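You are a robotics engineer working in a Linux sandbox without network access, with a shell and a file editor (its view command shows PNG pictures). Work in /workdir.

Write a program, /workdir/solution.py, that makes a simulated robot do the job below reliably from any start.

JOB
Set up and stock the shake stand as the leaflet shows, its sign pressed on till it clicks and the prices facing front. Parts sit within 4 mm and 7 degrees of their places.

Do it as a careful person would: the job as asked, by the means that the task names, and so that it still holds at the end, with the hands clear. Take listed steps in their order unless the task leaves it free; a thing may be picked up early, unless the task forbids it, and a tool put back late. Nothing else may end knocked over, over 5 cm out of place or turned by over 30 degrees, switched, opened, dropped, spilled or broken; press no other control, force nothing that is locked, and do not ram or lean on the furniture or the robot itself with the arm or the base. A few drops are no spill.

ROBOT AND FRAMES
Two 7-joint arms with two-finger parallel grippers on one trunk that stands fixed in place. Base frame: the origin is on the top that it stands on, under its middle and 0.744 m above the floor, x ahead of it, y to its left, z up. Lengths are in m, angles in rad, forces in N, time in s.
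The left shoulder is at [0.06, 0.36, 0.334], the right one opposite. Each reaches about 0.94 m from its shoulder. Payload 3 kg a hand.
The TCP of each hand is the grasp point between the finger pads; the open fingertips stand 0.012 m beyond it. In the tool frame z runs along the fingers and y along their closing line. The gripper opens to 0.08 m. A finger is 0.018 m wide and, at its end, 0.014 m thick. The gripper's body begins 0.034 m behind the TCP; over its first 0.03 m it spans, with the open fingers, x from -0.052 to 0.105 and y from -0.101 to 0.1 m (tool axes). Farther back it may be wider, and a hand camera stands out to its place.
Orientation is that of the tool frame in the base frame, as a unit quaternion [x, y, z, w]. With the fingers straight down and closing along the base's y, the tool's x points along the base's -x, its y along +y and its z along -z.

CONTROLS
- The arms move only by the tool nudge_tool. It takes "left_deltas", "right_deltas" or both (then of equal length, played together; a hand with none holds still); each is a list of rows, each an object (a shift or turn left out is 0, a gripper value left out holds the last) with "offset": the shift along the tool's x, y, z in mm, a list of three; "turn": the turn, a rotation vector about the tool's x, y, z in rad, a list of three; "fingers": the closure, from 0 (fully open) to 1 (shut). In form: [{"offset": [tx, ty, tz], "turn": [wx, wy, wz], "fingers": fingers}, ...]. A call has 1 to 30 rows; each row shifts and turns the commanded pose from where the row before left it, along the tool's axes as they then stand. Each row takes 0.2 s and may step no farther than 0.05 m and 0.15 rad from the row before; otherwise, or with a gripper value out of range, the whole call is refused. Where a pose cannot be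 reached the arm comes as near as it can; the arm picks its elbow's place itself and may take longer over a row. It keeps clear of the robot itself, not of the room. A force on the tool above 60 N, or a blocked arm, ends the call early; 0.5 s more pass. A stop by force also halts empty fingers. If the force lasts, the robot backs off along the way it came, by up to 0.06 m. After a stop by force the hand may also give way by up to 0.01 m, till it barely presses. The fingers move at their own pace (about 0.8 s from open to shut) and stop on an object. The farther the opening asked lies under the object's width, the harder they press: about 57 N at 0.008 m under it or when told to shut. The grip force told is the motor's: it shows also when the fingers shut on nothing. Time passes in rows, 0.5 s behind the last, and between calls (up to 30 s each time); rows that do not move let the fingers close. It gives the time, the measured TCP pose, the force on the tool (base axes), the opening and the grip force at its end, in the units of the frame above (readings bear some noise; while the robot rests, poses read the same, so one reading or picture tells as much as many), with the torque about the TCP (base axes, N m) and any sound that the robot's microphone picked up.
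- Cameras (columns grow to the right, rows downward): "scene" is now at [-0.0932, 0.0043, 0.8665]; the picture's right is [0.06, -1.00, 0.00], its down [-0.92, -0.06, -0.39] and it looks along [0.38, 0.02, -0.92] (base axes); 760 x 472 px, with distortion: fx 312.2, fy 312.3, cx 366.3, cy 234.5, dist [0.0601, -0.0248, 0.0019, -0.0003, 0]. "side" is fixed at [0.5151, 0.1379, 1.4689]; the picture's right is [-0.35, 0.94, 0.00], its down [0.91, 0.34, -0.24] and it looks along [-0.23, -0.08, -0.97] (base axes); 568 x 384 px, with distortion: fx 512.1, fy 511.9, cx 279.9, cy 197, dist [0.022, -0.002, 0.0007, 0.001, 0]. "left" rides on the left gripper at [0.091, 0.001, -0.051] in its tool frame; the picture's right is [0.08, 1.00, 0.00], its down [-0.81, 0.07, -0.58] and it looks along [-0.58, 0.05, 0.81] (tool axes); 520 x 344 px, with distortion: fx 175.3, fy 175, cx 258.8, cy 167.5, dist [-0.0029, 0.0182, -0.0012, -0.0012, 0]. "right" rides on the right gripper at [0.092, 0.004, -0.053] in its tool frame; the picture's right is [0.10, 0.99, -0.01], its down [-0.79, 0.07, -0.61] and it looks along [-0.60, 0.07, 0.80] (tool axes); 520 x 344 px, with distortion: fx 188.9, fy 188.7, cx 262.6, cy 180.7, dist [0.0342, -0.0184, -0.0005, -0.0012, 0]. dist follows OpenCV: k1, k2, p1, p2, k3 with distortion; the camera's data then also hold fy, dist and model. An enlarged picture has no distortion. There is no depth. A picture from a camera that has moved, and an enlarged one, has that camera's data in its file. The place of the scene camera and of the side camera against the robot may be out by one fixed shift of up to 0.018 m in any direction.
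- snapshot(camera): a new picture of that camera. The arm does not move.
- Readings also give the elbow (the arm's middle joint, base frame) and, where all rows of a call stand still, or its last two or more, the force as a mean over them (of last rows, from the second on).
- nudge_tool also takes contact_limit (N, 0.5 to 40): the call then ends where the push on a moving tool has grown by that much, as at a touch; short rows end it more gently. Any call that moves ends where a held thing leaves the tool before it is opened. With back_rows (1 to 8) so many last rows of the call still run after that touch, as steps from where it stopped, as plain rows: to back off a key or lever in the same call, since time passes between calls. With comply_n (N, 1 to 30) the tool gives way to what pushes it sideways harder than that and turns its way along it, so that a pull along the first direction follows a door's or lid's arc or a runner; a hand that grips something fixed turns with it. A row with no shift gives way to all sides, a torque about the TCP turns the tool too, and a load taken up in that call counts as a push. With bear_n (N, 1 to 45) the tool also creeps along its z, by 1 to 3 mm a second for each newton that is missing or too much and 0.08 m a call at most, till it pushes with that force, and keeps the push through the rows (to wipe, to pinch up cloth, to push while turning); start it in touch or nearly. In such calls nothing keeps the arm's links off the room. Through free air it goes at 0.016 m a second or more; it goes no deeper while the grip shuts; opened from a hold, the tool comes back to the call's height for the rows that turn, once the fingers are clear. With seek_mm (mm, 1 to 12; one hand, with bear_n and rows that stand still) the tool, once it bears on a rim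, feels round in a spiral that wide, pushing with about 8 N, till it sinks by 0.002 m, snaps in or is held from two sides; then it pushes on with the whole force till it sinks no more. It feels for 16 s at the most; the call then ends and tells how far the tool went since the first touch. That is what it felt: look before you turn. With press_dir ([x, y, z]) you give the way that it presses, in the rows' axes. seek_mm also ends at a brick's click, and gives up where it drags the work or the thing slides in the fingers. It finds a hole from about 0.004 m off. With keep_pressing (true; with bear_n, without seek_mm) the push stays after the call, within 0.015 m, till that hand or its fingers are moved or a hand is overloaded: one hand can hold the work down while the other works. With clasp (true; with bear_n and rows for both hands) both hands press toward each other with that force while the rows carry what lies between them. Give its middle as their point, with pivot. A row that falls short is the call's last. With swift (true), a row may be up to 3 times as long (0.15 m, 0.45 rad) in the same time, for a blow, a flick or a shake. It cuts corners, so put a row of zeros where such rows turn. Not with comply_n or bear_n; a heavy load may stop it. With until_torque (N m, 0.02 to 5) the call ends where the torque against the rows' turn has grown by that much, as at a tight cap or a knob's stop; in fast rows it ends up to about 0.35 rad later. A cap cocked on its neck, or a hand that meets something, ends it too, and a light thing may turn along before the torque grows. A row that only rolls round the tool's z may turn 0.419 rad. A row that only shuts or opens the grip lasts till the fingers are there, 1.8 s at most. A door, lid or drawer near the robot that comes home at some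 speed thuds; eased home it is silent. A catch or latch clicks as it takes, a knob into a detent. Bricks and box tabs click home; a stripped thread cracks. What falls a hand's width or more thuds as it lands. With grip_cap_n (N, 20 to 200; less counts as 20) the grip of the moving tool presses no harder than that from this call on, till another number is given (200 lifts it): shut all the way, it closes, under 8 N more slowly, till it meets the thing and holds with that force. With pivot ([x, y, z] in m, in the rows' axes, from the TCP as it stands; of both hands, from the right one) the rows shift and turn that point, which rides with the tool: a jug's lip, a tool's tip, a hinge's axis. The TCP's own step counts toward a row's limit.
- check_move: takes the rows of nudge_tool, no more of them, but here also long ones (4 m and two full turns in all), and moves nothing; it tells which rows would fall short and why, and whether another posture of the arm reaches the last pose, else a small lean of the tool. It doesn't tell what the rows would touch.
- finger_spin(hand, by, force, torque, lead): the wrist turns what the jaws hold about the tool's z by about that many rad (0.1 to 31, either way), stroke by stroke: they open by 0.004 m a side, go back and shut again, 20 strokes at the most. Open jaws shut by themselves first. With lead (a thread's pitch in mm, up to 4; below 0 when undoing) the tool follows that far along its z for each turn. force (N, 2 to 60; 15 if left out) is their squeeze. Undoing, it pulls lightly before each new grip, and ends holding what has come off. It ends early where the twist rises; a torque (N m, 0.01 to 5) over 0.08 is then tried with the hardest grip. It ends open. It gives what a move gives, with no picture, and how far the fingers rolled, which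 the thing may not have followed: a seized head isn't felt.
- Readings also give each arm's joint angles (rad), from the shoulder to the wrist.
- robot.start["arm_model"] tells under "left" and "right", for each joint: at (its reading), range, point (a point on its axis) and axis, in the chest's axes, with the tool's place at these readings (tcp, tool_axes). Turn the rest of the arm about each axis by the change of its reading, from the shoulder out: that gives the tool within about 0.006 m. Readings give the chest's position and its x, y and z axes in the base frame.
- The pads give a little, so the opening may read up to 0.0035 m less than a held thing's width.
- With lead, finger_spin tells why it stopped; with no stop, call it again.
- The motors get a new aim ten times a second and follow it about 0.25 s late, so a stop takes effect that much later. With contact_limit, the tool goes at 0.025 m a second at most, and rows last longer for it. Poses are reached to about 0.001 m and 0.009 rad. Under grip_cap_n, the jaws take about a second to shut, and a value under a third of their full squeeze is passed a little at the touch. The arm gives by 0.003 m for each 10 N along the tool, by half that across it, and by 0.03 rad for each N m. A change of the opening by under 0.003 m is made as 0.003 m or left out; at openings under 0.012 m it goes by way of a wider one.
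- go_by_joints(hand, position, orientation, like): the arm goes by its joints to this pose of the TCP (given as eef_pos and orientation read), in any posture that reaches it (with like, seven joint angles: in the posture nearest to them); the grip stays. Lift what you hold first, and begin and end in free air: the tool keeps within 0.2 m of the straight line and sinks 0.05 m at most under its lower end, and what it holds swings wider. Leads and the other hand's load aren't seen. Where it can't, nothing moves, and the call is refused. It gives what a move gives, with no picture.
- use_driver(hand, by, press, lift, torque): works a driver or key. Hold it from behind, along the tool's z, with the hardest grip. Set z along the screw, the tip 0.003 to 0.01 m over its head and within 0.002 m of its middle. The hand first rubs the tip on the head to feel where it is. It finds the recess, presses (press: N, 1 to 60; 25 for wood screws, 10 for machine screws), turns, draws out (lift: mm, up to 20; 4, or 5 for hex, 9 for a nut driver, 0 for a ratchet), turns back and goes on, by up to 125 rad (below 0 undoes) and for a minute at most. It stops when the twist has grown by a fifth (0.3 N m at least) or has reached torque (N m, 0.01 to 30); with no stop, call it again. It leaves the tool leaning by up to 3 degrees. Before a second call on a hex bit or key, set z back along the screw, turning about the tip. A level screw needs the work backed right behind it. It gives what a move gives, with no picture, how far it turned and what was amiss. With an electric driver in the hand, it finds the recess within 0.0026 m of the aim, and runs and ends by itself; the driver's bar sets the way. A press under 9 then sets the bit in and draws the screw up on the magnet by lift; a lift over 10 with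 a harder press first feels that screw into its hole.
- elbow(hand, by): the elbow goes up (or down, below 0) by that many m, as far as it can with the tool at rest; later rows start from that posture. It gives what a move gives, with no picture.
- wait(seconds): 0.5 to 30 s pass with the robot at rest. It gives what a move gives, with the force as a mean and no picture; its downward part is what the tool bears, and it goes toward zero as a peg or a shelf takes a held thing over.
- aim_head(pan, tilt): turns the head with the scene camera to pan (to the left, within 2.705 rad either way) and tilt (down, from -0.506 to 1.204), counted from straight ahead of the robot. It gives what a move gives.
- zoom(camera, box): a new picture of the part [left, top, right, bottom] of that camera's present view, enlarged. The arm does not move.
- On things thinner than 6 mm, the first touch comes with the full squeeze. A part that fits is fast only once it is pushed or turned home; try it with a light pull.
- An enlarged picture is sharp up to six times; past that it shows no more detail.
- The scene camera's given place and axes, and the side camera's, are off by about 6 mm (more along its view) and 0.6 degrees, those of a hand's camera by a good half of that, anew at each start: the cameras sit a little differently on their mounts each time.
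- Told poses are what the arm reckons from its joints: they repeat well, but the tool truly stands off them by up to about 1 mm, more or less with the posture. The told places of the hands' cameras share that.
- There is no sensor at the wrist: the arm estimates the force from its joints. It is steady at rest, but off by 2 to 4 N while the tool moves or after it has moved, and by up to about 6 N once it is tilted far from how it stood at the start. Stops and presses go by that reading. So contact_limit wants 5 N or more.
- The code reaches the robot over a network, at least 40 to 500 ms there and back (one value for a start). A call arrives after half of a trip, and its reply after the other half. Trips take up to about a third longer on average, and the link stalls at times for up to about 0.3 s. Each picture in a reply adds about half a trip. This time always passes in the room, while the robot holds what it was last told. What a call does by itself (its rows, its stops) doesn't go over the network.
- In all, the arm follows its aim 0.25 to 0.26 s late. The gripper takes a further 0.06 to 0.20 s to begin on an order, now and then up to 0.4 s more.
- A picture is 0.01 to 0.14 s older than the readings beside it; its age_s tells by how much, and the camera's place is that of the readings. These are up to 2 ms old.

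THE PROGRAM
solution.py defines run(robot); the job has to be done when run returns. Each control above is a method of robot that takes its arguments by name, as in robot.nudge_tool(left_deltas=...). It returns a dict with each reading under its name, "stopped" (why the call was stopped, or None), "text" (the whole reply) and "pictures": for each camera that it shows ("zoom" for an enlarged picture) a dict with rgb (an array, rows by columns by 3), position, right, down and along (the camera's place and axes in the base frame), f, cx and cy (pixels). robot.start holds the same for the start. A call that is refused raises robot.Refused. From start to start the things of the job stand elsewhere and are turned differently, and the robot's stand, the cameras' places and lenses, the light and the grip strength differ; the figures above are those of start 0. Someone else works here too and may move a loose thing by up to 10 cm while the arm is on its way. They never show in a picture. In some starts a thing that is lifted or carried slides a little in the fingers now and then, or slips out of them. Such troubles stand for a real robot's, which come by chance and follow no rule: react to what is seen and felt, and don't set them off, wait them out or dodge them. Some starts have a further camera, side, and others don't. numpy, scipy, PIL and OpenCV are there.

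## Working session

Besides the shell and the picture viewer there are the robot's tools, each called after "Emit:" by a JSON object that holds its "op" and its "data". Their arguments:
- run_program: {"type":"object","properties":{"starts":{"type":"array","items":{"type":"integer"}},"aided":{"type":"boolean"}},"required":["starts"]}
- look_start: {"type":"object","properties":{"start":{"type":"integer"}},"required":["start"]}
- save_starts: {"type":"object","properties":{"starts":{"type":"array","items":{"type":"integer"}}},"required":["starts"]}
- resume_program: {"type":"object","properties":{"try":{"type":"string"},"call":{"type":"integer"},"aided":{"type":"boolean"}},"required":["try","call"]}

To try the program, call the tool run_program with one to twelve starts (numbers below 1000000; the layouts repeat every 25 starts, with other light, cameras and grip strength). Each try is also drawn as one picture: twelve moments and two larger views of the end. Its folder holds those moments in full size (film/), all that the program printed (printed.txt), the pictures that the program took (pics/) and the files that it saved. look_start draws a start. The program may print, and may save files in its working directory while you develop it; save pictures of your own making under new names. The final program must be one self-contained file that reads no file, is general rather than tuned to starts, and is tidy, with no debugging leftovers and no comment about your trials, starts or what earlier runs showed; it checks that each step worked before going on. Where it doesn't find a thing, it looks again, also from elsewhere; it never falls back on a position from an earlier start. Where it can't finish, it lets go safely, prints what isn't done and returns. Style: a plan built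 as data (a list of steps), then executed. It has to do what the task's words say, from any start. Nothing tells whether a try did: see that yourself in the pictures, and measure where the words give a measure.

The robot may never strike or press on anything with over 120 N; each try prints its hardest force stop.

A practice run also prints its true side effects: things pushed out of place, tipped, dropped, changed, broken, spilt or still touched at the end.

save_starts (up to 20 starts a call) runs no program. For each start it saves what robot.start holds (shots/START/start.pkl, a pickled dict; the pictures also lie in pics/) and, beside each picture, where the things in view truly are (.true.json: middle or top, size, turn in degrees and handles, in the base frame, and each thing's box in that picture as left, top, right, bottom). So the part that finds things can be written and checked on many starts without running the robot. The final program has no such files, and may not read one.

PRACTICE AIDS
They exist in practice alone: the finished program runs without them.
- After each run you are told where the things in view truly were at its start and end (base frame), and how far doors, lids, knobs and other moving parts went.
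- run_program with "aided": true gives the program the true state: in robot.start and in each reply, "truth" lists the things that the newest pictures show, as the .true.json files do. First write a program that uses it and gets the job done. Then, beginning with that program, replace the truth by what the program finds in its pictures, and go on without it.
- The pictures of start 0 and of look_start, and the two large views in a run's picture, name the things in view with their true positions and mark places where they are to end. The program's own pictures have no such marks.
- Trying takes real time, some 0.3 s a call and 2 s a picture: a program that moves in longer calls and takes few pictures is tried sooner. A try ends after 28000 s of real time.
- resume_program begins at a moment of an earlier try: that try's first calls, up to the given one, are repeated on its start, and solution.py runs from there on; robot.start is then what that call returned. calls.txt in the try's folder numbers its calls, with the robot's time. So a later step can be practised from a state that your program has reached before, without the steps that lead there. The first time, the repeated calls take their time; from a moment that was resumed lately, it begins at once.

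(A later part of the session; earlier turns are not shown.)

```bash
cd /workdir && cat src/90_plan.py src/80_handling.py
```

```text
# ---------------------------------------------------------------------------
# The job
# ---------------------------------------------------------------------------

TRIES = 5
RACK_STEP = 0.033
WITHIN = 0.003, np.radians(5)
SHOVABLE = 0.008, np.radians(12)
ASKEW = spread(4, 4, 5, 5, 5, 4)


class Job:
    """The actions that the plan's steps name."""

    def __init__(self, robot):
        self.rig = Rig(robot)
        self.scene = Scene(self.rig)
        self.survey = Survey(self.scene)
        self.handler = Handler(self.scene)

    def draw_in_hands(self):
        for hand in HANDS:
            self.rig.glide(hand, shift(-0.14, 0, 0.08) @ self.rig.pose(hand), speed=0.2)

    def find_leaflet(self):
        self.survey.seek("the leaflet", self.survey.find_leaflet)

    def find_base(self):
        self.survey.find_base()
        self.survey.calibrate()

    def read_leaflet(self):
        self.survey.read_leaflet()

    def find_parts(self):
        self.survey.find_rack()
        self.survey.seek("the bottles", self.survey.find_bottles)

    def read_tickets(self):
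        self.survey.read_tickets()

    def make_room(self, *seats):
        """If the hands cannot get at all the seats, drags the base to where they can; bottles in its way go first."""
        scene, route = self.scene, route_to_better_place(self.scene, seats)
        room = swept_room(scene, route)
        while move := next_clearing(scene, room):
            self.handler.bring(move)
        for offset in scene.the("base").pose[:3, 3] + route[1:]:
            self.drag(scene.the("base"), offset - scene.the("base").pose[:3, 3])

    def free_tickets(self):
        """If the tickets stand too close to the robot to be taken, drags the rack a little away by the sign."""
        scene, emptied = self.scene, self.scene.imagined("sign", "divider")
        if not all(within_reach(emptied, ticket, ticket.spot, 4.5) for ticket in emptied.every("ticket")):
            across = scene.the("rack").pose[:3, 1]
            step = RACK_STEP * np.sign(across[0]) * across
            if Slideway(scene, scene.the("rack")).is_free(0 * step, step):
                self.drag(scene.the("sign"), step)

    def drag(self, part, step):
        lowest = part.stack[0]
        goal = shift(*step) @ lowest.pose
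        self.handler.drag(best_drag(self.scene, part, step))
        if not self.survey.locate(lowest, lowest.pose):
            raise Missing(f"the {lowest.kind} is not where it was dragged to")
        if gap_between(lowest.pose, goal)[0] > 0.015:
            raise Trouble(f"the {lowest.kind} did not come along")

    def fill(self, seat):
        """Brings a fitting part to a seat, and sees that it sits there."""
        scene, views = self.scene, []
        for _ in range(4):
            if self.sits(seat, views):
                return
            parts, spot = seat.parts(scene), seat.spot(scene)
            if parts[0].seat and (seat.kind == "sign" or all(np.less(miss_of(scene, parts[0]), SHOVABLE))):
                move = best_move(scene, parts[0], as_it_stands(parts[0]), spot)
                if not move:
                    raise NoWay(f"no hand can set the {seat.name} right")
                self.handler.shove(move)
            else:
                move = next_move(scene, parts, spot)
                self.handler.bring(move)
            if move.spot is spot:
                seat.settle(scene, move.part)
                views = [] if seat.kind in ("panel", "sign") else [scene.picture(move.hand, scene.points(move.part))]
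        raise Trouble(f"the {seat.name} does not sit in its place")

    def sits(self, seat, views):
        """Whether a seat holds its part just right; looks from two sides unless the views show that it does."""
        scene, part = self.scene, seat.parts(self.scene)[0]
        if not part.seat:
            return False
        if not (scene.measure(part, views, PLAY[part.kind]) and all(np.less(miss_of(scene, part), WITHIN))):
            part.pose = part.spot.pose
            views = self.side_views(part)
            for thing in part.stack[1:]:
                if not any(scene.measure(thing, views, spreads) for spreads in (PLAY[thing.kind], ASKEW)):
                    raise Missing(f"the {thing.kind} is not in its place")
        return part.clicked == part.spot.clips and all(np.less(miss_of(scene, part), WITHIN))

    def side_views(self, *parts):
        """Views of parts in the stand from its left and from its right, from where the base is measured too."""
        scene, base, views, base_views = self.scene, self.scene.the("base"), [], []
        for azimuths in ((-65, -35, 35, 65), (-115, -145, 145, 115)):
            ways = directions(azimuths, (45, 65), base.pose)
            views.append(scene.look_at(scene.points(*parts), ways, 0.27, scene.solids(parts)))
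            base_views.append(scene.picture(views[-1].camera, scene.points(base)))
        if not scene.measure(base, base_views, PLAY["base"], 0.5):
            raise Missing("the base is no longer where it was")
        return views

    def check(self, *seats):
        """Looks the finished stand over, and sets right what has shifted."""
        self.survey.read_tickets()
        views = self.side_views(*[seat.parts(self.scene)[0] for seat in seats])
        self.scene.measure(self.scene.the("panel"), views, PLAY["panel"])
        for seat in seats:
            if not self.sits(seat, views):
                self.fill(seat)

    def clear_hands(self):
        for hand in HANDS:
            self.scene.travel(hand, PARKED)

    def recover(self):
        """Gets back to a known table and empty hands."""
        self.handler.note_losses()
        self.survey.look_again()
        for hand in list(self.scene.held):
            self.handler.put_away(hand)

    def give_up(self):
        """Sets down what is still held, and takes the hands clear."""
        self.handler.note_losses()
        for release in (self.handler.put_away, self.handler.set_down_below):
            for hand in list(self.scene.held):
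                with suppress(Trouble):
                    release(hand)
        with suppress(Trouble):
            self.clear_hands()


@dataclass
class Step:
    title: str
    action: object
    arguments: tuple = ()


def make_plan():
    panel, sign, *others = seats = stand_seats()
    return [Step("draw the hands in", Job.draw_in_hands),
            Step("find the leaflet", Job.find_leaflet),
            Step("find the base", Job.find_base),
            Step("read the leaflet", Job.read_leaflet),
            Step("find the parts and the bottles", Job.find_parts),
            Step("read the price tickets", Job.read_tickets),
            Step("see that the hands can get at the base", Job.make_room, seats),
            Step("stand the back panel in the base", Job.fill, (panel,)),
            Step("see that the hands can get at the tickets", Job.free_tickets),
            Step("press the sign on till it clicks", Job.fill, (sign,)),
            *[Step(f"put in the {seat.name}", Job.fill, (seat,)) for seat in others],
            Step("check the stand", Job.check, [seat for seat in seats if seat.kind not in ("panel", "divider")]),
            Step("take the hands clear", Job.clear_hands)]


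def carry_out(job, step):
    """Does a step, and tries it again after any trouble; tells whether it is done."""
    for failures in range(TRIES):
        try:
            if failures:
                job.recover()
            step.action(job, *step.arguments)
            return True
        except Trouble as trouble:
            print(f"{step.title}: {trouble}")
    return False


def run(robot):
    job, plan = Job(robot), make_plan()
    for number, step in enumerate(plan):
        if not carry_out(job, step):
            job.give_up()
            print(f"Not done: {'; '.join(later.title for later in plan[number:])}.")
            return
    print("The stand is set up and stocked.")


# ---------------------------------------------------------------------------
# Taking, carrying and setting down
# ---------------------------------------------------------------------------

TOUCH = 8.0
DRAG = 40.0

# How a part may sit in the fingers after a good grip, and after it has slid in them.
SNUG = {"ticket": spread(0.2, 0.25, 0.5, 0.3, 0, 0), "bottle": spread(0.8, 0.3, 0.5, 0.2, 0.4, 0),
        **dict.fromkeys(("panel", "sign", "divider"), spread(1.5, 0.25, 0.5, 0.1, 0.3, 0.1))}
SLID = {"ticket": spread(0.3, 4, 6, 8, 0.3, 0.3),
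        **dict.fromkeys(("panel", "sign", "divider", "bottle"), spread(5, 0.5, 7, 0.2, 4, 0.2))}

# Sideways offsets of the tries to feel a part into a mouth.
PROBES = sorted(1.3 * MM * grid([0, 1, -1], [0, 1, -1], [0]), key=np.linalg.norm)


class Handler:
    """Carries out moves, and checks each stage by sight and touch."""

    def __init__(self, scene):
        self.scene, self.rig = scene, scene.rig

    def grasp(self, move):
        """Sees where the part stands and closes the fingers on it; gives the way out."""
        scene, rig, hand, part, grip = self.scene, self.rig, move.hand, move.part, move.grip
        expected = part.pose
        part.tried += (hand, grip.pose),
        scene.stand_at(hand, move.taking.joints)
        self.check_place(hand, *part.stack[:-1][:1], part)
        if gap_between(expected, part.pose)[0] > 0.008:
            raise Missing(f"the {part.kind} has been moved")
        tool = part.pose @ move.taking.turn @ grip.pose
        way = [shift(*offset) @ tool for offset in move.taking.offsets]
        rig.set_opening(hand, grip.opening)
        rig.glide(hand, *way[::-1], tool, contact_limit=TOUCH)
        if gap_between(rig.pose(hand), tool)[0] < 0.003:
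            rig.set_opening(hand, 0)
        if not self.holds(hand, grip):
            rig.set_opening(hand, max(grip.opening, rig.opening(hand)))
            self.draw_back(hand, way)
            raise Missing(f"the fingers did not get the {part.kind}")
        slip = inverse(tool) @ rig.pose(hand)
        pose = grip.pose @ shift(slip[0, 3], 0, slip[2, 3]) @ turn(y=rotation_vector(slip)[1])
        scene.held[hand], rig.sounds = (part, replace(grip, pose=pose)), ""
        part.origin = part.spot if part.support else Spot(part.pose)
        part.spot = None
        return way

    def take(self, move):
        way = self.grasp(move)
        move.part.seat = None
        if self.rig.glide(move.hand, way[0], speed=0.04):
            self.rig.glide(move.hand, *way[1:], speed=0.08)
        self.expect_held(move.hand)

    def bring(self, move):
        self.take(move)
        self.set_down(move.hand, move.spot)

    def drag(self, move):
        """Drags a part over the table with whatever it stands in. The heavy base slides only if its side is raised."""
        scene, rig, hand, part = self.scene, self.rig, move.hand, move.part
        spot, lowest = part.spot, part.stack[0]
        way, start = self.grasp(move), rig.pose(hand)
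        del scene.held[hand]
        part.spot = spot
        raised = shift(z=0.008 * (part is lowest)) @ start
        rig.glide(hand, raised, speed=0.01)
        rig.glide(hand, shift(*(move.spot.pose - part.pose)[:2, 3]) @ raised, contact_limit=DRAG)
        change = shift(*(rig.pose(hand) - start)[:2, 3])
        rig.glide(hand, change @ start, speed=0.01)
        scene.correct(lowest, change @ lowest.pose)
        rig.set_opening(hand, move.grip.release)
        self.draw_back(hand, [change @ pose for pose in way])

    def shove(self, move):
        """Eases a seated part off its floor, sets it right and lets go of it."""
        way, start = self.grasp(move), self.rig.pose(move.hand)
        if move.spot.clips and not move.part.clicked:
            self.press_home(move.hand, move.spot)
        self.shift_to(move.hand, move.spot)
        change = self.rig.pose(move.hand) @ inverse(start)
        self.let_go(move.hand, move.spot)
        self.draw_back(move.hand, [change @ pose for pose in way])

    def shift_to(self, hand, spot):
        scene, start, (part, grip) = self.scene, self.rig.pose(hand), self.scene.held[hand]
        tool = min((spot.ideal @ own_turn @ grip.pose for own_turn in part.shape.symmetries()),
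                   key=lambda pose: gap_between(start, pose)[1])
        self.rig.glide(hand, shift(z=0.002) @ start, speed=0.02)
        self.rig.glide(hand, shift(z=0.002) @ tool, contact_limit=1.5 * TOUCH)
        self.rig.glide(hand, shift(z=-0.003) @ self.rig.aims[hand], contact_limit=TOUCH)
        if spot.clips:
            scene.correct(spot.support, spot.support.spot.ideal)

    def let_go(self, hand, spot):
        part, grip = self.scene.held.pop(hand)
        self.rig.set_opening(hand, grip.release)
        part.pose, part.spot = spot.pose, spot

    def draw_back(self, hand, way):
        height = self.rig.pose(hand)[2, 3]
        self.rig.glide(hand, *[pose for pose in way[:-1] if pose[2, 3] > height], way[-1], speed=0.06)

    def holds(self, hand, grip):
        return -min(0.0035, 0.6 * grip.width) < self.rig.opening(hand) - grip.width < 0.0035

    def expect_held(self, hand):
        part, grip = self.scene.held[hand]
        if not self.holds(hand, grip):
            raise Trouble(f"the {part.kind} slipped out of the fingers")

    def note_losses(self):
        """A part that has slipped out is taken to be where it came from, till it is looked for."""
        for hand, (part, grip) in list(self.scene.held.items()):
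            if not self.holds(hand, grip):
                del self.scene.held[hand]
                part.pose, part.spot = part.origin.pose, part.origin

    def carry(self, hand, spot):
        """Takes the held part to where the way in to the spot begins."""
        part, grip = self.scene.held[hand]
        approach = best_approach(working_space(self.scene, hand, part, grip), spot, part.shape.symmetries(),
                                 grip, grip.release, self.rig.joints(hand), least_gap=0.5 * MM)
        if not approach:
            raise NoWay(f"the {part.kind} cannot be set down as it is held")
        self.scene.stand_at(hand, approach.joints)
        self.expect_held(hand)
        return approach

    def sits_as_taken(self, hand):
        """Measures the held part with the hand's own camera; tells whether it has kept its place in the fingers."""
        scene, (part, _) = self.scene, self.scene.held[hand]
        view, expected = scene.picture(hand, scene.points(part)), part.pose
        return scene.measure(part, [view], SNUG[part.kind], 0.65, 0.4) and gap_between(expected, part.pose)[0] < 0.003

    def measure_hold(self, hand):
        """Measures the held part with both cameras, the other hand's from the side."""
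        scene, (part, _) = self.scene, self.scene.held[hand]
        views = [scene.picture(hand, scene.points(part), 0.025)]
        with suppress(NoWay):
            ways = directions((55, 90, 125, -55, -90, -125), (15, 35), self.rig.pose(hand))
            views.append(scene.look_at(scene.points(part), ways, 0.3, scene.solids([part]), 0.025))
        scene.measure(part, views[-1:], SLID[part.kind])
        scene.measure(part, views, SLID[part.kind] / 3)

    def set_down(self, hand, spot):
        """Brings the held part down on a spot, lets go of it there and draws back."""
        scene, rig, (part, _) = self.scene, self.rig, self.scene.held[hand]
        approach = self.carry(hand, spot)
        for failures in range(3):
            if not self.sits_as_taken(hand) or failures:
                self.measure_hold(hand)
                approach = self.carry(hand, spot)
            if spot.support:
                self.check_place(hand, spot.support.stack[0])
            tool = spot.pose @ approach.turn @ scene.held[hand][1].pose
            way = [shift(*offset) @ tool for offset in approach.offsets]
            down = self.lower(hand, spot, tool, way)
            self.expect_held(hand)
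            if down:
                if spot.clips:
                    self.press_home(hand, spot)
                    self.shift_to(hand, spot)
                self.let_go(hand, spot)
                return self.draw_back(hand, [shift(*offset) @ rig.aims[hand] for offset in approach.offsets])
            self.draw_back(hand, way)
        raise Trouble(f"the {part.kind} does not go into its place")

    def check_place(self, hand, *things):
        """Measures things from where the hand now is, or else from elsewhere; the hand ends where it was."""
        scene, joints = self.scene, self.rig.joints(hand)
        for thing in things:
            points, play = scene.points(thing), (PLAY[thing.kind], 0.6 if thing.spot else 0.5)
            if not scene.measure(thing, [scene.picture(hand, points)], *play):
                view = scene.look_at(points, directions(OBLIQUE, (40, 60), thing.pose), 0.3, scene.solids([thing]))
                if not scene.measure(thing, [view], *play):
                    raise Missing(f"the {thing.kind} is no longer where it was")
        scene.stand_at(hand, joints)

    def lower(self, hand, spot, tool, way):
        """Goes down a way and feels for the spot's mouth; tells whether the part got in."""
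        rig = self.rig
        if not rig.glide(hand, *way[::-1], contact_limit=1.5 * TOUCH):
            if rig.readings["stopped"]:
                return False
            self.draw_back(hand, way)
            raise NoWay(f"the {hand} arm does not get there")
        trim = blend(np.eye(4), inverse(rig.pose(hand)) @ way[0], 0.8)
        for probe in PROBES:
            aside = shift(*spot.pose[:3, :3] @ probe)
            if self.sink(hand, aside @ way[0] @ trim, aside @ tool @ trim, 0.004 * spot.clips):
                return True
            rig.glide(hand, aside @ way[0] @ trim, speed=0.04)
        return False

    def sink(self, hand, mouth, tool, beyond):
        """Goes down from a mouth by touch; tells whether the part got well into it."""
        rig = self.rig
        rig.glide(hand, mouth, shift(z=-beyond) @ tool, contact_limit=TOUCH, speed=0.025)
        depth, before = mouth[2, 3] - tool[2, 3] - 0.003, np.inf
        while 0.002 < (height := rig.pose(hand)[2, 3] - tool[2, 3]) < before - 0.0008:
            rig.glide(hand, shift(z=-height) @ rig.pose(hand), contact_limit=TOUCH, speed=0.025)
            before = height
        return height < 0.45 * depth

    def press_home(self, hand, spot):
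        """Presses the sign down, each time harder, till it clicks; but only if it is held near its middle."""
        rig, (sign, grip) = self.rig, self.scene.held[hand]
        for force in (16, 26, 36, 45) if abs(grip.pose[0, 3]) < 0.035 else ():
            if "snap" in rig.sounds or rig.pose(hand)[2, 3] < (spot.pose @ grip.pose)[2, 3] - 0.005:
                break
            rig.nudge(hand, [{}] * 8, bear_n=force, press_dir=(-rig.pose(hand)[2, :3]).tolist())
            rig.aims[hand] = rig.pose(hand)
        sign.clicked = "snap" in rig.sounds

    def put_away(self, hand):
        """Sets the held part down wherever it can rest."""
        part, _ = self.scene.held[hand]
        for spot in resting_spots(self.scene, part):
            with suppress(NoWay):
                return self.set_down(hand, spot)
        self.set_down(hand, part.origin)

    def set_down_below(self, hand):
        """Lowers the held part onto whatever is under it, and lets go."""
        above = self.rig.pose(hand)
        self.rig.glide(hand, shift(z=self.scene.table - above[2, 3]) @ above, contact_limit=TOUCH)
        self.let_go(hand, Spot(self.rig.pose(hand) @ inverse(self.scene.held[hand][1].pose)))
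        self.draw_back(hand, [above])
```

```bash
cd /workdir && ./mk && cat src/10_geometry.py src/45_things.py src/47_fit.py src/48_find.py
```

```text
import itertools
from contextlib import suppress
from copy import copy, deepcopy
from dataclasses import dataclass, field, replace
from functools import cache, cached_property

import cv2
import numpy as np
from numpy.linalg import inv as inverse
from scipy import ndimage
from scipy.optimize import linear_sum_assignment
from scipy.spatial.transform import Rotation

MM = 0.001
UP = np.array([0.0, 0.0, 1.0])
HANDS = ("left", "right")


class Trouble(Exception):
    """A step did not work out; the message says why."""


class Missing(Trouble):
    """A thing is not where it was last seen."""


class NoWay(Trouble):
    """An arm cannot get to where it is wanted."""


# ---------------------------------------------------------------------------
# Poses (4 x 4 matrices)
# ---------------------------------------------------------------------------

def shift(x=0.0, y=0.0, z=0.0):
    pose = np.eye(4)
    pose[:3, 3] = x, y, z
    return pose


def turn(x=0.0, y=0.0, z=0.0):
    pose = np.eye(4)
    pose[:3, :3] = cv2.Rodrigues(np.array([x, y, z], float))[0]
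    return pose


def apply(pose, points):
    return np.asarray(points, float) @ pose[:3, :3].T + pose[:3, 3]


def carried_points(poses, points):
    """The points as each of many poses carries them."""
    return points @ np.swapaxes(poses[:, :3, :3], 1, 2) + poses[:, None, :3, 3]


def rotation_vector(pose):
    return Rotation.from_matrix(pose[:3, :3]).as_rotvec()


def small_motion(values):
    """The pose of a shift (first three values) and a rotation vector."""
    return shift(*values[:3]) @ turn(*values[3:6])


def yaw_of(pose):
    return float(np.arctan2(pose[1, 0], pose[0, 0]))


def gap_between(a, b):
    """Distance and angle from pose a to pose b."""
    step = inverse(a) @ b
    return np.linalg.norm(step[:3, 3]), np.linalg.norm(rotation_vector(step))


def blend(a, b, share):
    pose = a @ turn(*(rotation_vector(inverse(a) @ b) * share))
    pose[:3, 3] = a[:3, 3] + (b[:3, 3] - a[:3, 3]) * share
    return pose


def unit(vector):
    vector = np.asarray(vector, float)
    return vector / np.maximum(np.linalg.norm(vector, axis=-1, keepdims=True), 1e-12)


FINGERS_DOWN = turn(y=np.pi)


# ---------------------------------------------------------------------------
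# The things of the job, in mm at their nominal size. Each has its origin in
# the middle of its underside, its width along x and its front toward -y.
# ---------------------------------------------------------------------------

FLOOR = 14.4
LANES = (-60.0, 0.0, 60.0)
ROWS = {"back": 30.6, "front": -23.4}
PANEL_SLOT = 71.55
TICKET_SLOT = -71.3
TRAY_MIDDLE = 3.6
CLIP_DEPTH = 10.0
RACK_FLOOR = 6.0
HALF_TURN = turn(z=np.pi)

# The leaflet's sheet (x to the right, y up the page), its drawing from above, and the caps in that.
SHEET = shift(0, -0.0975, 0.006) @ turn(x=np.radians(60))
DRAWING = ((60, 142), (11, 79.5))
DRAWN_LANES = (75.5, 100.7, 126)
DRAWN_ROWS = {"back": 56.5, "front": 35}


@dataclass
class Shape:
    solids: list
    edges: np.ndarray
    height: float
    turns: int = 1
    flanks: tuple = ()

    def symmetries(self):
        return [turn(z=2 * np.pi * k / self.turns) for k in range(self.turns)]

    def edges_seen_from(self, eye):
        """The edges, with the outlines of round flanks as an eye in the shape's frame sees them."""
        edges = [self.edges]
        for (radius, low, high), side in itertools.product(self.flanks, (-1, 1)):
            angle = np.arctan2(eye[1], eye[0]) + side * np.arccos(min(1.0, radius * MM / np.hypot(*eye[:2])))
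            foot = radius * np.cos(angle), radius * np.sin(angle)
            edges.append(outline((*foot, low), (*foot, high)))
        return np.concatenate(edges)


def plate_edges(x, y, low, high, corner=0.0):
    """The edges of an upright plate of half width x and half thickness y, with rounded top corners."""
    arc = [(x - corner * (1 - np.cos(a)), high - corner * (1 - np.sin(a)))
           for a in np.linspace(0, np.pi / 2, 5 if corner else 1)]
    rim = [(x, low), *arc, *[(-u, v) for u, v in arc[::-1]], (-x, low)]
    edges = [outline(*[(u, side, v) for u, v in rim], closed=True) for side in (-y, y)]
    edges += [outline((u, -0.8 * y, v), (u, 0.8 * y, v), piece=y / 2) for u, v in rim if v == low or not corner]
    return np.concatenate(edges)


def ring(radius, z):
    angles = np.linspace(0, 2 * np.pi, 28, endpoint=False)
    return outline(*[(radius * np.cos(a), radius * np.sin(a), z) for a in angles], closed=True)


def base_edges():
    edges = [outline((-93.9, -50.5, 48), (-93.9, 78.6, 48), (93.9, 78.6, 48), (93.9, -50.5, 48)),
             outline((-88.7, -50.5, 48), (-88.7, 57.7, 48), (88.7, 57.7, 48), (88.7, -50.5, 48)),
             outline((-93.9, -61.3, 26), (-93.9, -80.3, 26), (93.9, -80.3, 26), (93.9, -61.3, 26)),
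             rectangle((-93.9, 93.9), (-61.3, -50.5), 40), rectangle((-88.7, 88.7), (-50.5, 57.7), FLOOR)]
    edges += [outline((x, 78.6, FLOOR), (x, 78.6, 48)) for x in (-93.9, 93.9)]
    edges += [rectangle((x - 25.1, x + 25.1), (-75.3, -67.3), 26) for x in LANES]
    return np.concatenate(edges)


def rack_edges():
    edges = [rectangle((-150, 150), (-72, 72), z) for z in (0, 18)]
    return np.concatenate(edges + [outline((x, y, 0), (x, y, 18)) for x in (-150, 150) for y in (-72, 72)])


SHAPES = {
    "base": Shape([box((-100, 100), (-83, 83), (0, FLOOR)), box((-93.9, 93.9), (57.7, 78.6), (0, 48)),
                   box((-93.9, 93.9), (-61.3, -50.5), (0, 40)), box((-93.9, 93.9), (-80.3, -60), (0, 26)),
                   box((-93.9, -88.7), (-50.5, 70), (0, 48)), box((88.7, 93.9), (-50.5, 70), (0, 48))],
                  base_edges(), 48),
    "rack": Shape([box((-150, 150), (-72, 72), (0, 18))], rack_edges(), 18, 2),
    "panel": Shape([box((-88, 88), (-1.5, 1.5), (0, 150))], plate_edges(88, 1.5, 0, 150), 150, 2),
    "sign": Shape([box((-92, 92), (-5, 5), (0, 15)), box((-92, 92), (-2, 2), (0, 58))],
                  np.concatenate([plate_edges(92, 2, 15, 58), plate_edges(92, 5, 0, 15)]), 58, 2),
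    "divider": Shape([box((-60, 60), (-1.5, 1.5), (0, 58))], plate_edges(60, 1.5, 0, 58, 13), 58, 2),
    "ticket": Shape([box((-23, 23), (-2, 2), (0, 42))], plate_edges(23, 2, 0, 42), 42),
    "bottle": Shape([drum(25, (0, 90)), drum(21, (0, 100)), drum(17, (0, 124))], ring(17, 124), 124, 12,
                    flanks=((25, 8, 80), (17, 109, 123))),
    "leaflet": Shape([box((-210, 210), (0, 297), (-150, -0.5)).placed(SHEET)],
                     apply(SHEET, np.concatenate([rectangle((-210, 210), (0, 297), 0, 20), rectangle(*DRAWING, 0)])),
                     265),
}


@dataclass
class Spot:
    """A place on a support or on the table. The way out (mm) has its first corner just over the place's mouth."""
    offset: np.ndarray
    support: object = None
    way_out: tuple = ((0, 0, 15),)

    @property
    def pose(self):
        return self.support.pose @ self.offset if self.support else self.offset

    @property
    def ideal(self):
        """The pose that the spot has when its support stands just right."""
        return self.support.spot.ideal @ self.offset if self.clips else self.pose

    @property
    def clips(self):
        return bool(self.support) and self.support.kind == "panel"

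    @property
    def corners(self):
        return apply(turn(z=yaw_of(self.support.pose) if self.support else 0), self.way_out) * MM


@dataclass(eq=False)
class Thing:
    kind: str
    pose: np.ndarray
    spot: Spot = None
    origin: Spot = None
    flavour: int = None
    seat: str = None
    clicked: bool = False
    tried: tuple = ()

    @property
    def shape(self):
        return SHAPES[self.kind]

    @property
    def support(self):
        return self.spot and self.spot.support

    @property
    def stack(self):
        """The thing and all that is under it, from the table up."""
        return [*self.support.stack, self] if self.support else [self]

    def solids(self, scale, pose=None):
        return [solid.placed(self.pose if pose is None else pose, scale) for solid in self.shape.solids]


def assembly(things, scale):
    """One shape for things that move together, in the frame of the first."""
    solids, edges = [], []
    for thing in things:
        own = inverse(things[0].pose) @ thing.pose
        own[:3, 3] /= scale
        solids += [solid.placed(own) for solid in thing.shape.solids]
        edges.append(apply(own, thing.shape.edges))
    return Shape(solids, np.concatenate(edges), things[0].shape.height, flanks=things[0].shape.flanks)


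# ---------------------------------------------------------------------------
# Fitting shapes to the edges in pictures
# ---------------------------------------------------------------------------

def spread(x=0.0, y=0.0, z=0.0, lean=0.0, roll=0.0, yaw=0.0, size=0.0):
    """How unsure a thing's pose is along its own axes (mm, degrees), and its size (a share)."""
    return np.array([x * MM, y * MM, z * MM, *np.radians([lean, roll, yaw]), size])


def moved(pose, scale, change):
    """The matrix that takes a shape's points into the room after a change of its pose and size."""
    return pose @ small_motion(change) @ np.diag([scale * (1 + change[6])] * 3 + [1])


class Match:
    """The pieces of a shape's edges that a view shows, paired with edges in the picture."""

    def __init__(self, view, shape, placing, solids, reach):
        self.view = view
        scale = np.linalg.norm(placing[:3, 0])
        pieces = shape.edges_seen_from(apply(inverse(placing), view.eye))
        own = [solid.placed(placing @ np.diag([1 / scale] * 3 + [1]), scale) for solid in shape.solids]
        ends = apply(placing, pieces)
        lengths = np.linalg.norm(np.diff(view.project(ends), axis=1)[:, 0], axis=1)
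        shown = view.shows(ends.mean(axis=1), own + list(solids), 0.0003) & (lengths > 0.6)
        self.points = pieces[shown].mean(axis=1)
        self.scan = EdgeScan(view, ends[shown], reach) if shown.sum() >= 6 else None
        self.found = self.weights = None

    def offsets(self, placing, camera=None):
        """How far the pieces lie across their scanned places, in steps, for another placing."""
        camera = self.view.pose if camera is None else camera
        pixels = self.view.pixels(apply(inverse(camera) @ placing, self.points))
        return ((pixels - self.scan.middles) * self.scan.normals).sum(axis=1)

    def slopes(self, pose, scale, spreads, change):
        """By how many steps each piece moves when the pose changes by each of its spreads."""
        now = self.offsets(moved(pose, scale, change))
        return np.array([self.offsets(moved(pose, scale, change + 0.1 * step)) - now for step in np.diag(spreads)]) / 0.1

    def pair(self, placing, width):
        self.found, self.weights = self.scan.nearest(self.offsets(placing), width)

    def misses(self, placing, camera=None):
        """The weighted distances of the pieces from their paired edges."""
        blur = np.maximum(0.3 * MM / self.scan.step, 0.5)
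        return (self.offsets(placing, camera) - self.found) * self.weights / blur


def solve(misses, spreads, start=None):
    """The values, each within about its spread of zero, that make the misses least; outliers count little."""
    free = np.flatnonzero(spreads)
    values = np.zeros(len(spreads)) if start is None else start.copy()
    for _ in range(3):
        now = misses(values)
        slopes = np.array([(misses(values + step) - now) / 1e-3 for step in 1e-3 * np.diag(spreads)[free]]).T
        step = np.zeros(len(free))
        for softness in (9.0, 3.0, 1.0, 1.0):
            weighted = slopes.T / (1 + (now + slopes @ step) ** 2 / softness)
            step = -np.linalg.solve(weighted @ slopes + np.eye(len(free)),
                                    weighted @ now + values[free] / spreads[free])
        values[free] += step * spreads[free]
    return values


def search(matches, pose, scale, spreads):
    """The change of pose, within about three spreads, that lays most of the shape on edges."""
    slopes = [match.slopes(pose, scale, spreads, np.zeros(7)) for match in matches]
    travel = np.concatenate([s * match.scan.step for match, s in zip(matches, slopes)], axis=1)
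    sways, ways = np.linalg.eigh(travel @ travel.T / travel.shape[1])
    sways = np.sqrt(np.maximum(sways, 1e-14))
    chance = np.random.default_rng(0)
    tries = np.zeros((1, 7))
    for sway in np.geomspace(1.4 * sways.max(), min(0.15 * MM, sways.max()), 7):
        kept, tries = tries, np.repeat(tries, 2400 // len(tries), axis=0)
        widths = np.minimum(sway / sways, 1.4) * chance.choice([0.3, 1.0], size=(len(tries), 7))
        tries = np.concatenate([kept, tries + (chance.normal(size=tries.shape) * widths) @ ways.T * (spreads > 0)])
        scores = sum(m.scan.score(tries @ s, max(0.3 * sway, 0.3 * MM)) for m, s in zip(matches, slopes))
        tries = tries[np.argsort(0.2 * (tries ** 2).sum(axis=1) - scores)[:30]]
    return tries[0] * spreads


@dataclass
class Fit:
    """A fitted pose and size, with the share of the shape's shown edges that the pictures bear out.

    Firmness is that share among the edges that tell the place along the least certain axis.
    """
    pose: np.ndarray
    scale: float
    share: float = 0.0
    firmness: float = 0.0
    matches: tuple = ()


def fit(views, shape, pose, scale, spreads, solids=()):
    """Fits a shape to the views, starting from a pose that is unsure by the spreads."""
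    def matched(change, reach):
        matches = [Match(view, shape, moved(pose, scale, change), solids, reach) for view in views]
        return [match for match in matches if match.scan]

    extent = np.abs(shape.edges).max()
    matches = matched(np.zeros(7), 0.002 + 3 * np.linalg.norm([*spreads[:3], *(0.7 * extent * spreads[3:])]))
    if not matches:
        return Fit(pose, scale)
    change = search(matches, pose, scale, spreads)
    matches = matched(change, 0.005)
    if not matches:
        return Fit(pose, scale)
    for width in (0.9 * MM, 0.5 * MM, 0.35 * MM):
        for match in matches:
            match.pair(moved(pose, scale, change), width)
        change = solve(lambda c: np.concatenate([m.misses(moved(pose, scale, c)) for m in matches]),
                       spreads, change)
    borne_out = np.concatenate([match.weights for match in matches]) > 0.3
    telling = np.abs(np.concatenate([match.slopes(pose, scale, spreads, change) for match in matches], axis=1))[:3]
    firmness = min(row @ borne_out / row.sum() for row in telling if row.any())
    return Fit(pose @ small_motion(change), scale * (1 + change[6]), borne_out.mean(), firmness, matches)


def calibrate(matches, pose, scale, mounts):
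    """From matches of the base seen from many sides: its pose, its size and the cameras' mounts."""
    cameras = sorted({match.view.camera for match in matches})

    def mount(values, camera):
        return mounts[camera] @ small_motion(values[7 + 6 * cameras.index(camera):])

    def misses(values):
        sags = values[7 + 6 * len(cameras):].reshape(-1, 3)
        return np.concatenate([m.misses(moved(pose, scale, values),
                                        shift(*sag) @ m.view.told @ mount(values, m.view.camera))
                               for m, sag in zip(matches, sags)])

    spreads = np.concatenate([spread(20, 20, 15, 0, 0, 5, 0.08), *[spread(3, 3, 3, 0.4, 0.4, 0.4)[:6]] * len(cameras),
                              [0.15 * MM] * 3 * len(matches)])
    values = solve(misses, spreads, solve(lambda v: misses(v) / 8, spreads))
    return (pose @ small_motion(values), scale * (1 + values[6]),
            {**mounts, **{camera: mount(values, camera) for camera in cameras}})


# ---------------------------------------------------------------------------
# Finding things anywhere on the table by their tones
# ---------------------------------------------------------------------------

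TONES = ("dark", "pale", "warm", "green")
WORK_AREA = np.array([(0.0, 0.72), (-0.85, 0.8)])


def grid(xs, ys, zs):
    return np.stack(np.meshgrid(xs, ys, zs, indexing="ij"), axis=-1).reshape(-1, 3)


def log_colour(view, points, solids=()):
    """The logarithm of the middle colour of those points that the view shows, or None."""
    points = points[view.shows(points, solids, 1.5 * MM)]
    return np.log(np.median(view.colours(points[:, None])[:, 0], axis=0) + 8) if len(points) else None


def bare_table(view):
    return log_colour(view, grid(np.linspace(0.1, 0.5, 21), np.linspace(-0.45, 0.45, 45), [0.0]))


def tones(view, solids=()):
    """How dark, pale, warm and green each pixel is against the table; zero where the solids or the robot show."""
    red, green, blue = np.moveaxis(np.log(cv2.GaussianBlur(view.image, (0, 0), 0.8) + 8) - bare_table(view), 2, 0)
    layers = np.dstack([np.clip(-(red + green + blue) / 2.1, 0, 1), np.clip(blue / 0.25, -1, 1),
                        np.clip((red - np.minimum(green, blue)) / 0.35, -0.2, 1),
                        np.clip((green - np.maximum(red, blue)) / 0.15, 0, 1)])
    columns, rows = view.size // 4
    rays = view.rays(grid(np.arange(rows), np.arange(columns), [0])[:, 1::-1] * 4 + 1.5)
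    rays /= np.maximum(-rays[:, 2:], 0.05)
    hidden = (Obstacles(view.covers).hide(view.eye, view.eye + rays * (view.eye[2] - 0.12))
              | Obstacles(solids).hide(view.eye, view.eye + rays * view.eye[2]))
    return np.float32(layers * cv2.resize(np.float32(~hidden).reshape(rows, columns), view.size.tolist())[..., None])


def marks(*groups):
    """Points and their weights for each tone, from groups of (tone, weight in all, pieces of outline)."""
    return np.array([(*piece.mean(axis=0), *(weight / len(pieces) * (tone == name) for name in TONES))
                     for tone, weight, pieces in groups for piece in pieces])


def frame(x, y, z, piece=35):
    return rectangle((-x, x), (-y, y), z, piece)


MARKS = {
    "base": marks(("dark", 0.8, frame(90, 75, 28)), ("dark", 0.2, frame(45, 35, 20)),
                  ("dark", -1, frame(122, 108, 20))),
    "rack": marks(("warm", 0.8, frame(138, 62, 14)), ("warm", -0.8, frame(166, 90, 10)),
                  ("green", 0.3, frame(80, 2, 45))),
    "bottle": marks(("warm", 0.7, ring(9, 120)[::4]), ("warm", 0.3, outline((0, 0, 20), (0, 0, 55))),
                    ("warm", -0.7, ring(28, 124)[::2]), ("warm", -0.3, ring(45, 35)[::3])),
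    "leaflet": marks(("pale", 0.4, apply(SHEET, rectangle((-198, 198), (8, 262), 0, 55))),
                     ("dark", -0.6, apply(SHEET, rectangle((-198, 198), (8, 262), 0, 55))),
                     ("pale", -0.3, apply(SHEET, rectangle((-225, 225), (-15, 312), 0, 55))),
                     ("dark", 0.4, apply(SHEET, rectangle((70, 132), (20, 70), 0, 25))),
                     ("dark", 0.1, apply(SHEET, rectangle((-120, -90), (25, 55), 0, 30))),
                     ("dark", 0.2, apply(SHEET, rectangle((-180, -130), (200, 225), 0, 25)))),
}


def placings(values, height):
    """Matrices that stand a shape on the table, from rows of x, y, yaw and size."""
    x, y, yaw, size = values.T
    matrices = np.tile(np.eye(4), (len(values), 1, 1))
    matrices[:, :3, :3] = Rotation.from_rotvec(np.outer(yaw, UP)).as_matrix() * size[:, None, None]
    matrices[:, 0, 3], matrices[:, 1, 3], matrices[:, 2, 3] = x, y, height
    return matrices


def hunt(views, kind, height, scale, solids=(), count=1, area=WORK_AREA):
    """The likeliest places of upright things of a kind, clear of the solids: (likeness, pose, size), best first."""
    points, weights = MARKS[kind][:, :3], MARKS[kind][:, 3:]
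    layers = [np.pad(tones(view, solids)[1:-1, 1:-1], ((1, 1), (1, 1), (0, 0))) for view in views]

    def likeness(values):
        placed = placings(values, height)
        return sum((view.sample(view.pixels(carried_points(inverse(view.pose) @ placed, points)), layer)
                    * weights).sum(axis=(1, 2)) for view, layer in zip(views, layers)) / len(views)

    reach = np.abs(points[:, :2]).max(axis=0).min()
    step, turning = reach / 5, SHAPES[kind].turns <= 2
    values = grid(*(np.arange(*span, step) for span in area), np.arange(0, 2 * np.pi, 0.3) if turning else [0])
    values = np.c_[values, np.full(len(values), scale)]
    scores = np.concatenate([likeness(part) for part in np.array_split(values, len(values) // 2000 + 1)])
    chance, found = np.random.default_rng(0), []
    for _ in range(count):
        best = values[np.argsort(-scores)[:40]]
        for share in np.geomspace(1, 0.1, 5):
            tries = np.repeat(best, 20, axis=0)
            tries += chance.normal(size=tries.shape) * share * [step, step, 0.2 * turning, 0.03]
            tries[:, 3] = np.clip(tries[:, 3], 0.91 * scale, 1.09 * scale)
            best = tries[np.argsort(-likeness(tries))[:40]]
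        x, y, yaw, size = best[0]
        found.append((likeness(best[:1])[0], shift(x, y, height) @ turn(z=yaw), size))
        scores[np.hypot(values[:, 0] - x, values[:, 1] - y) < 1.1 * reach] = -np.inf
    return sorted(found, key=lambda place: -place[0])
```

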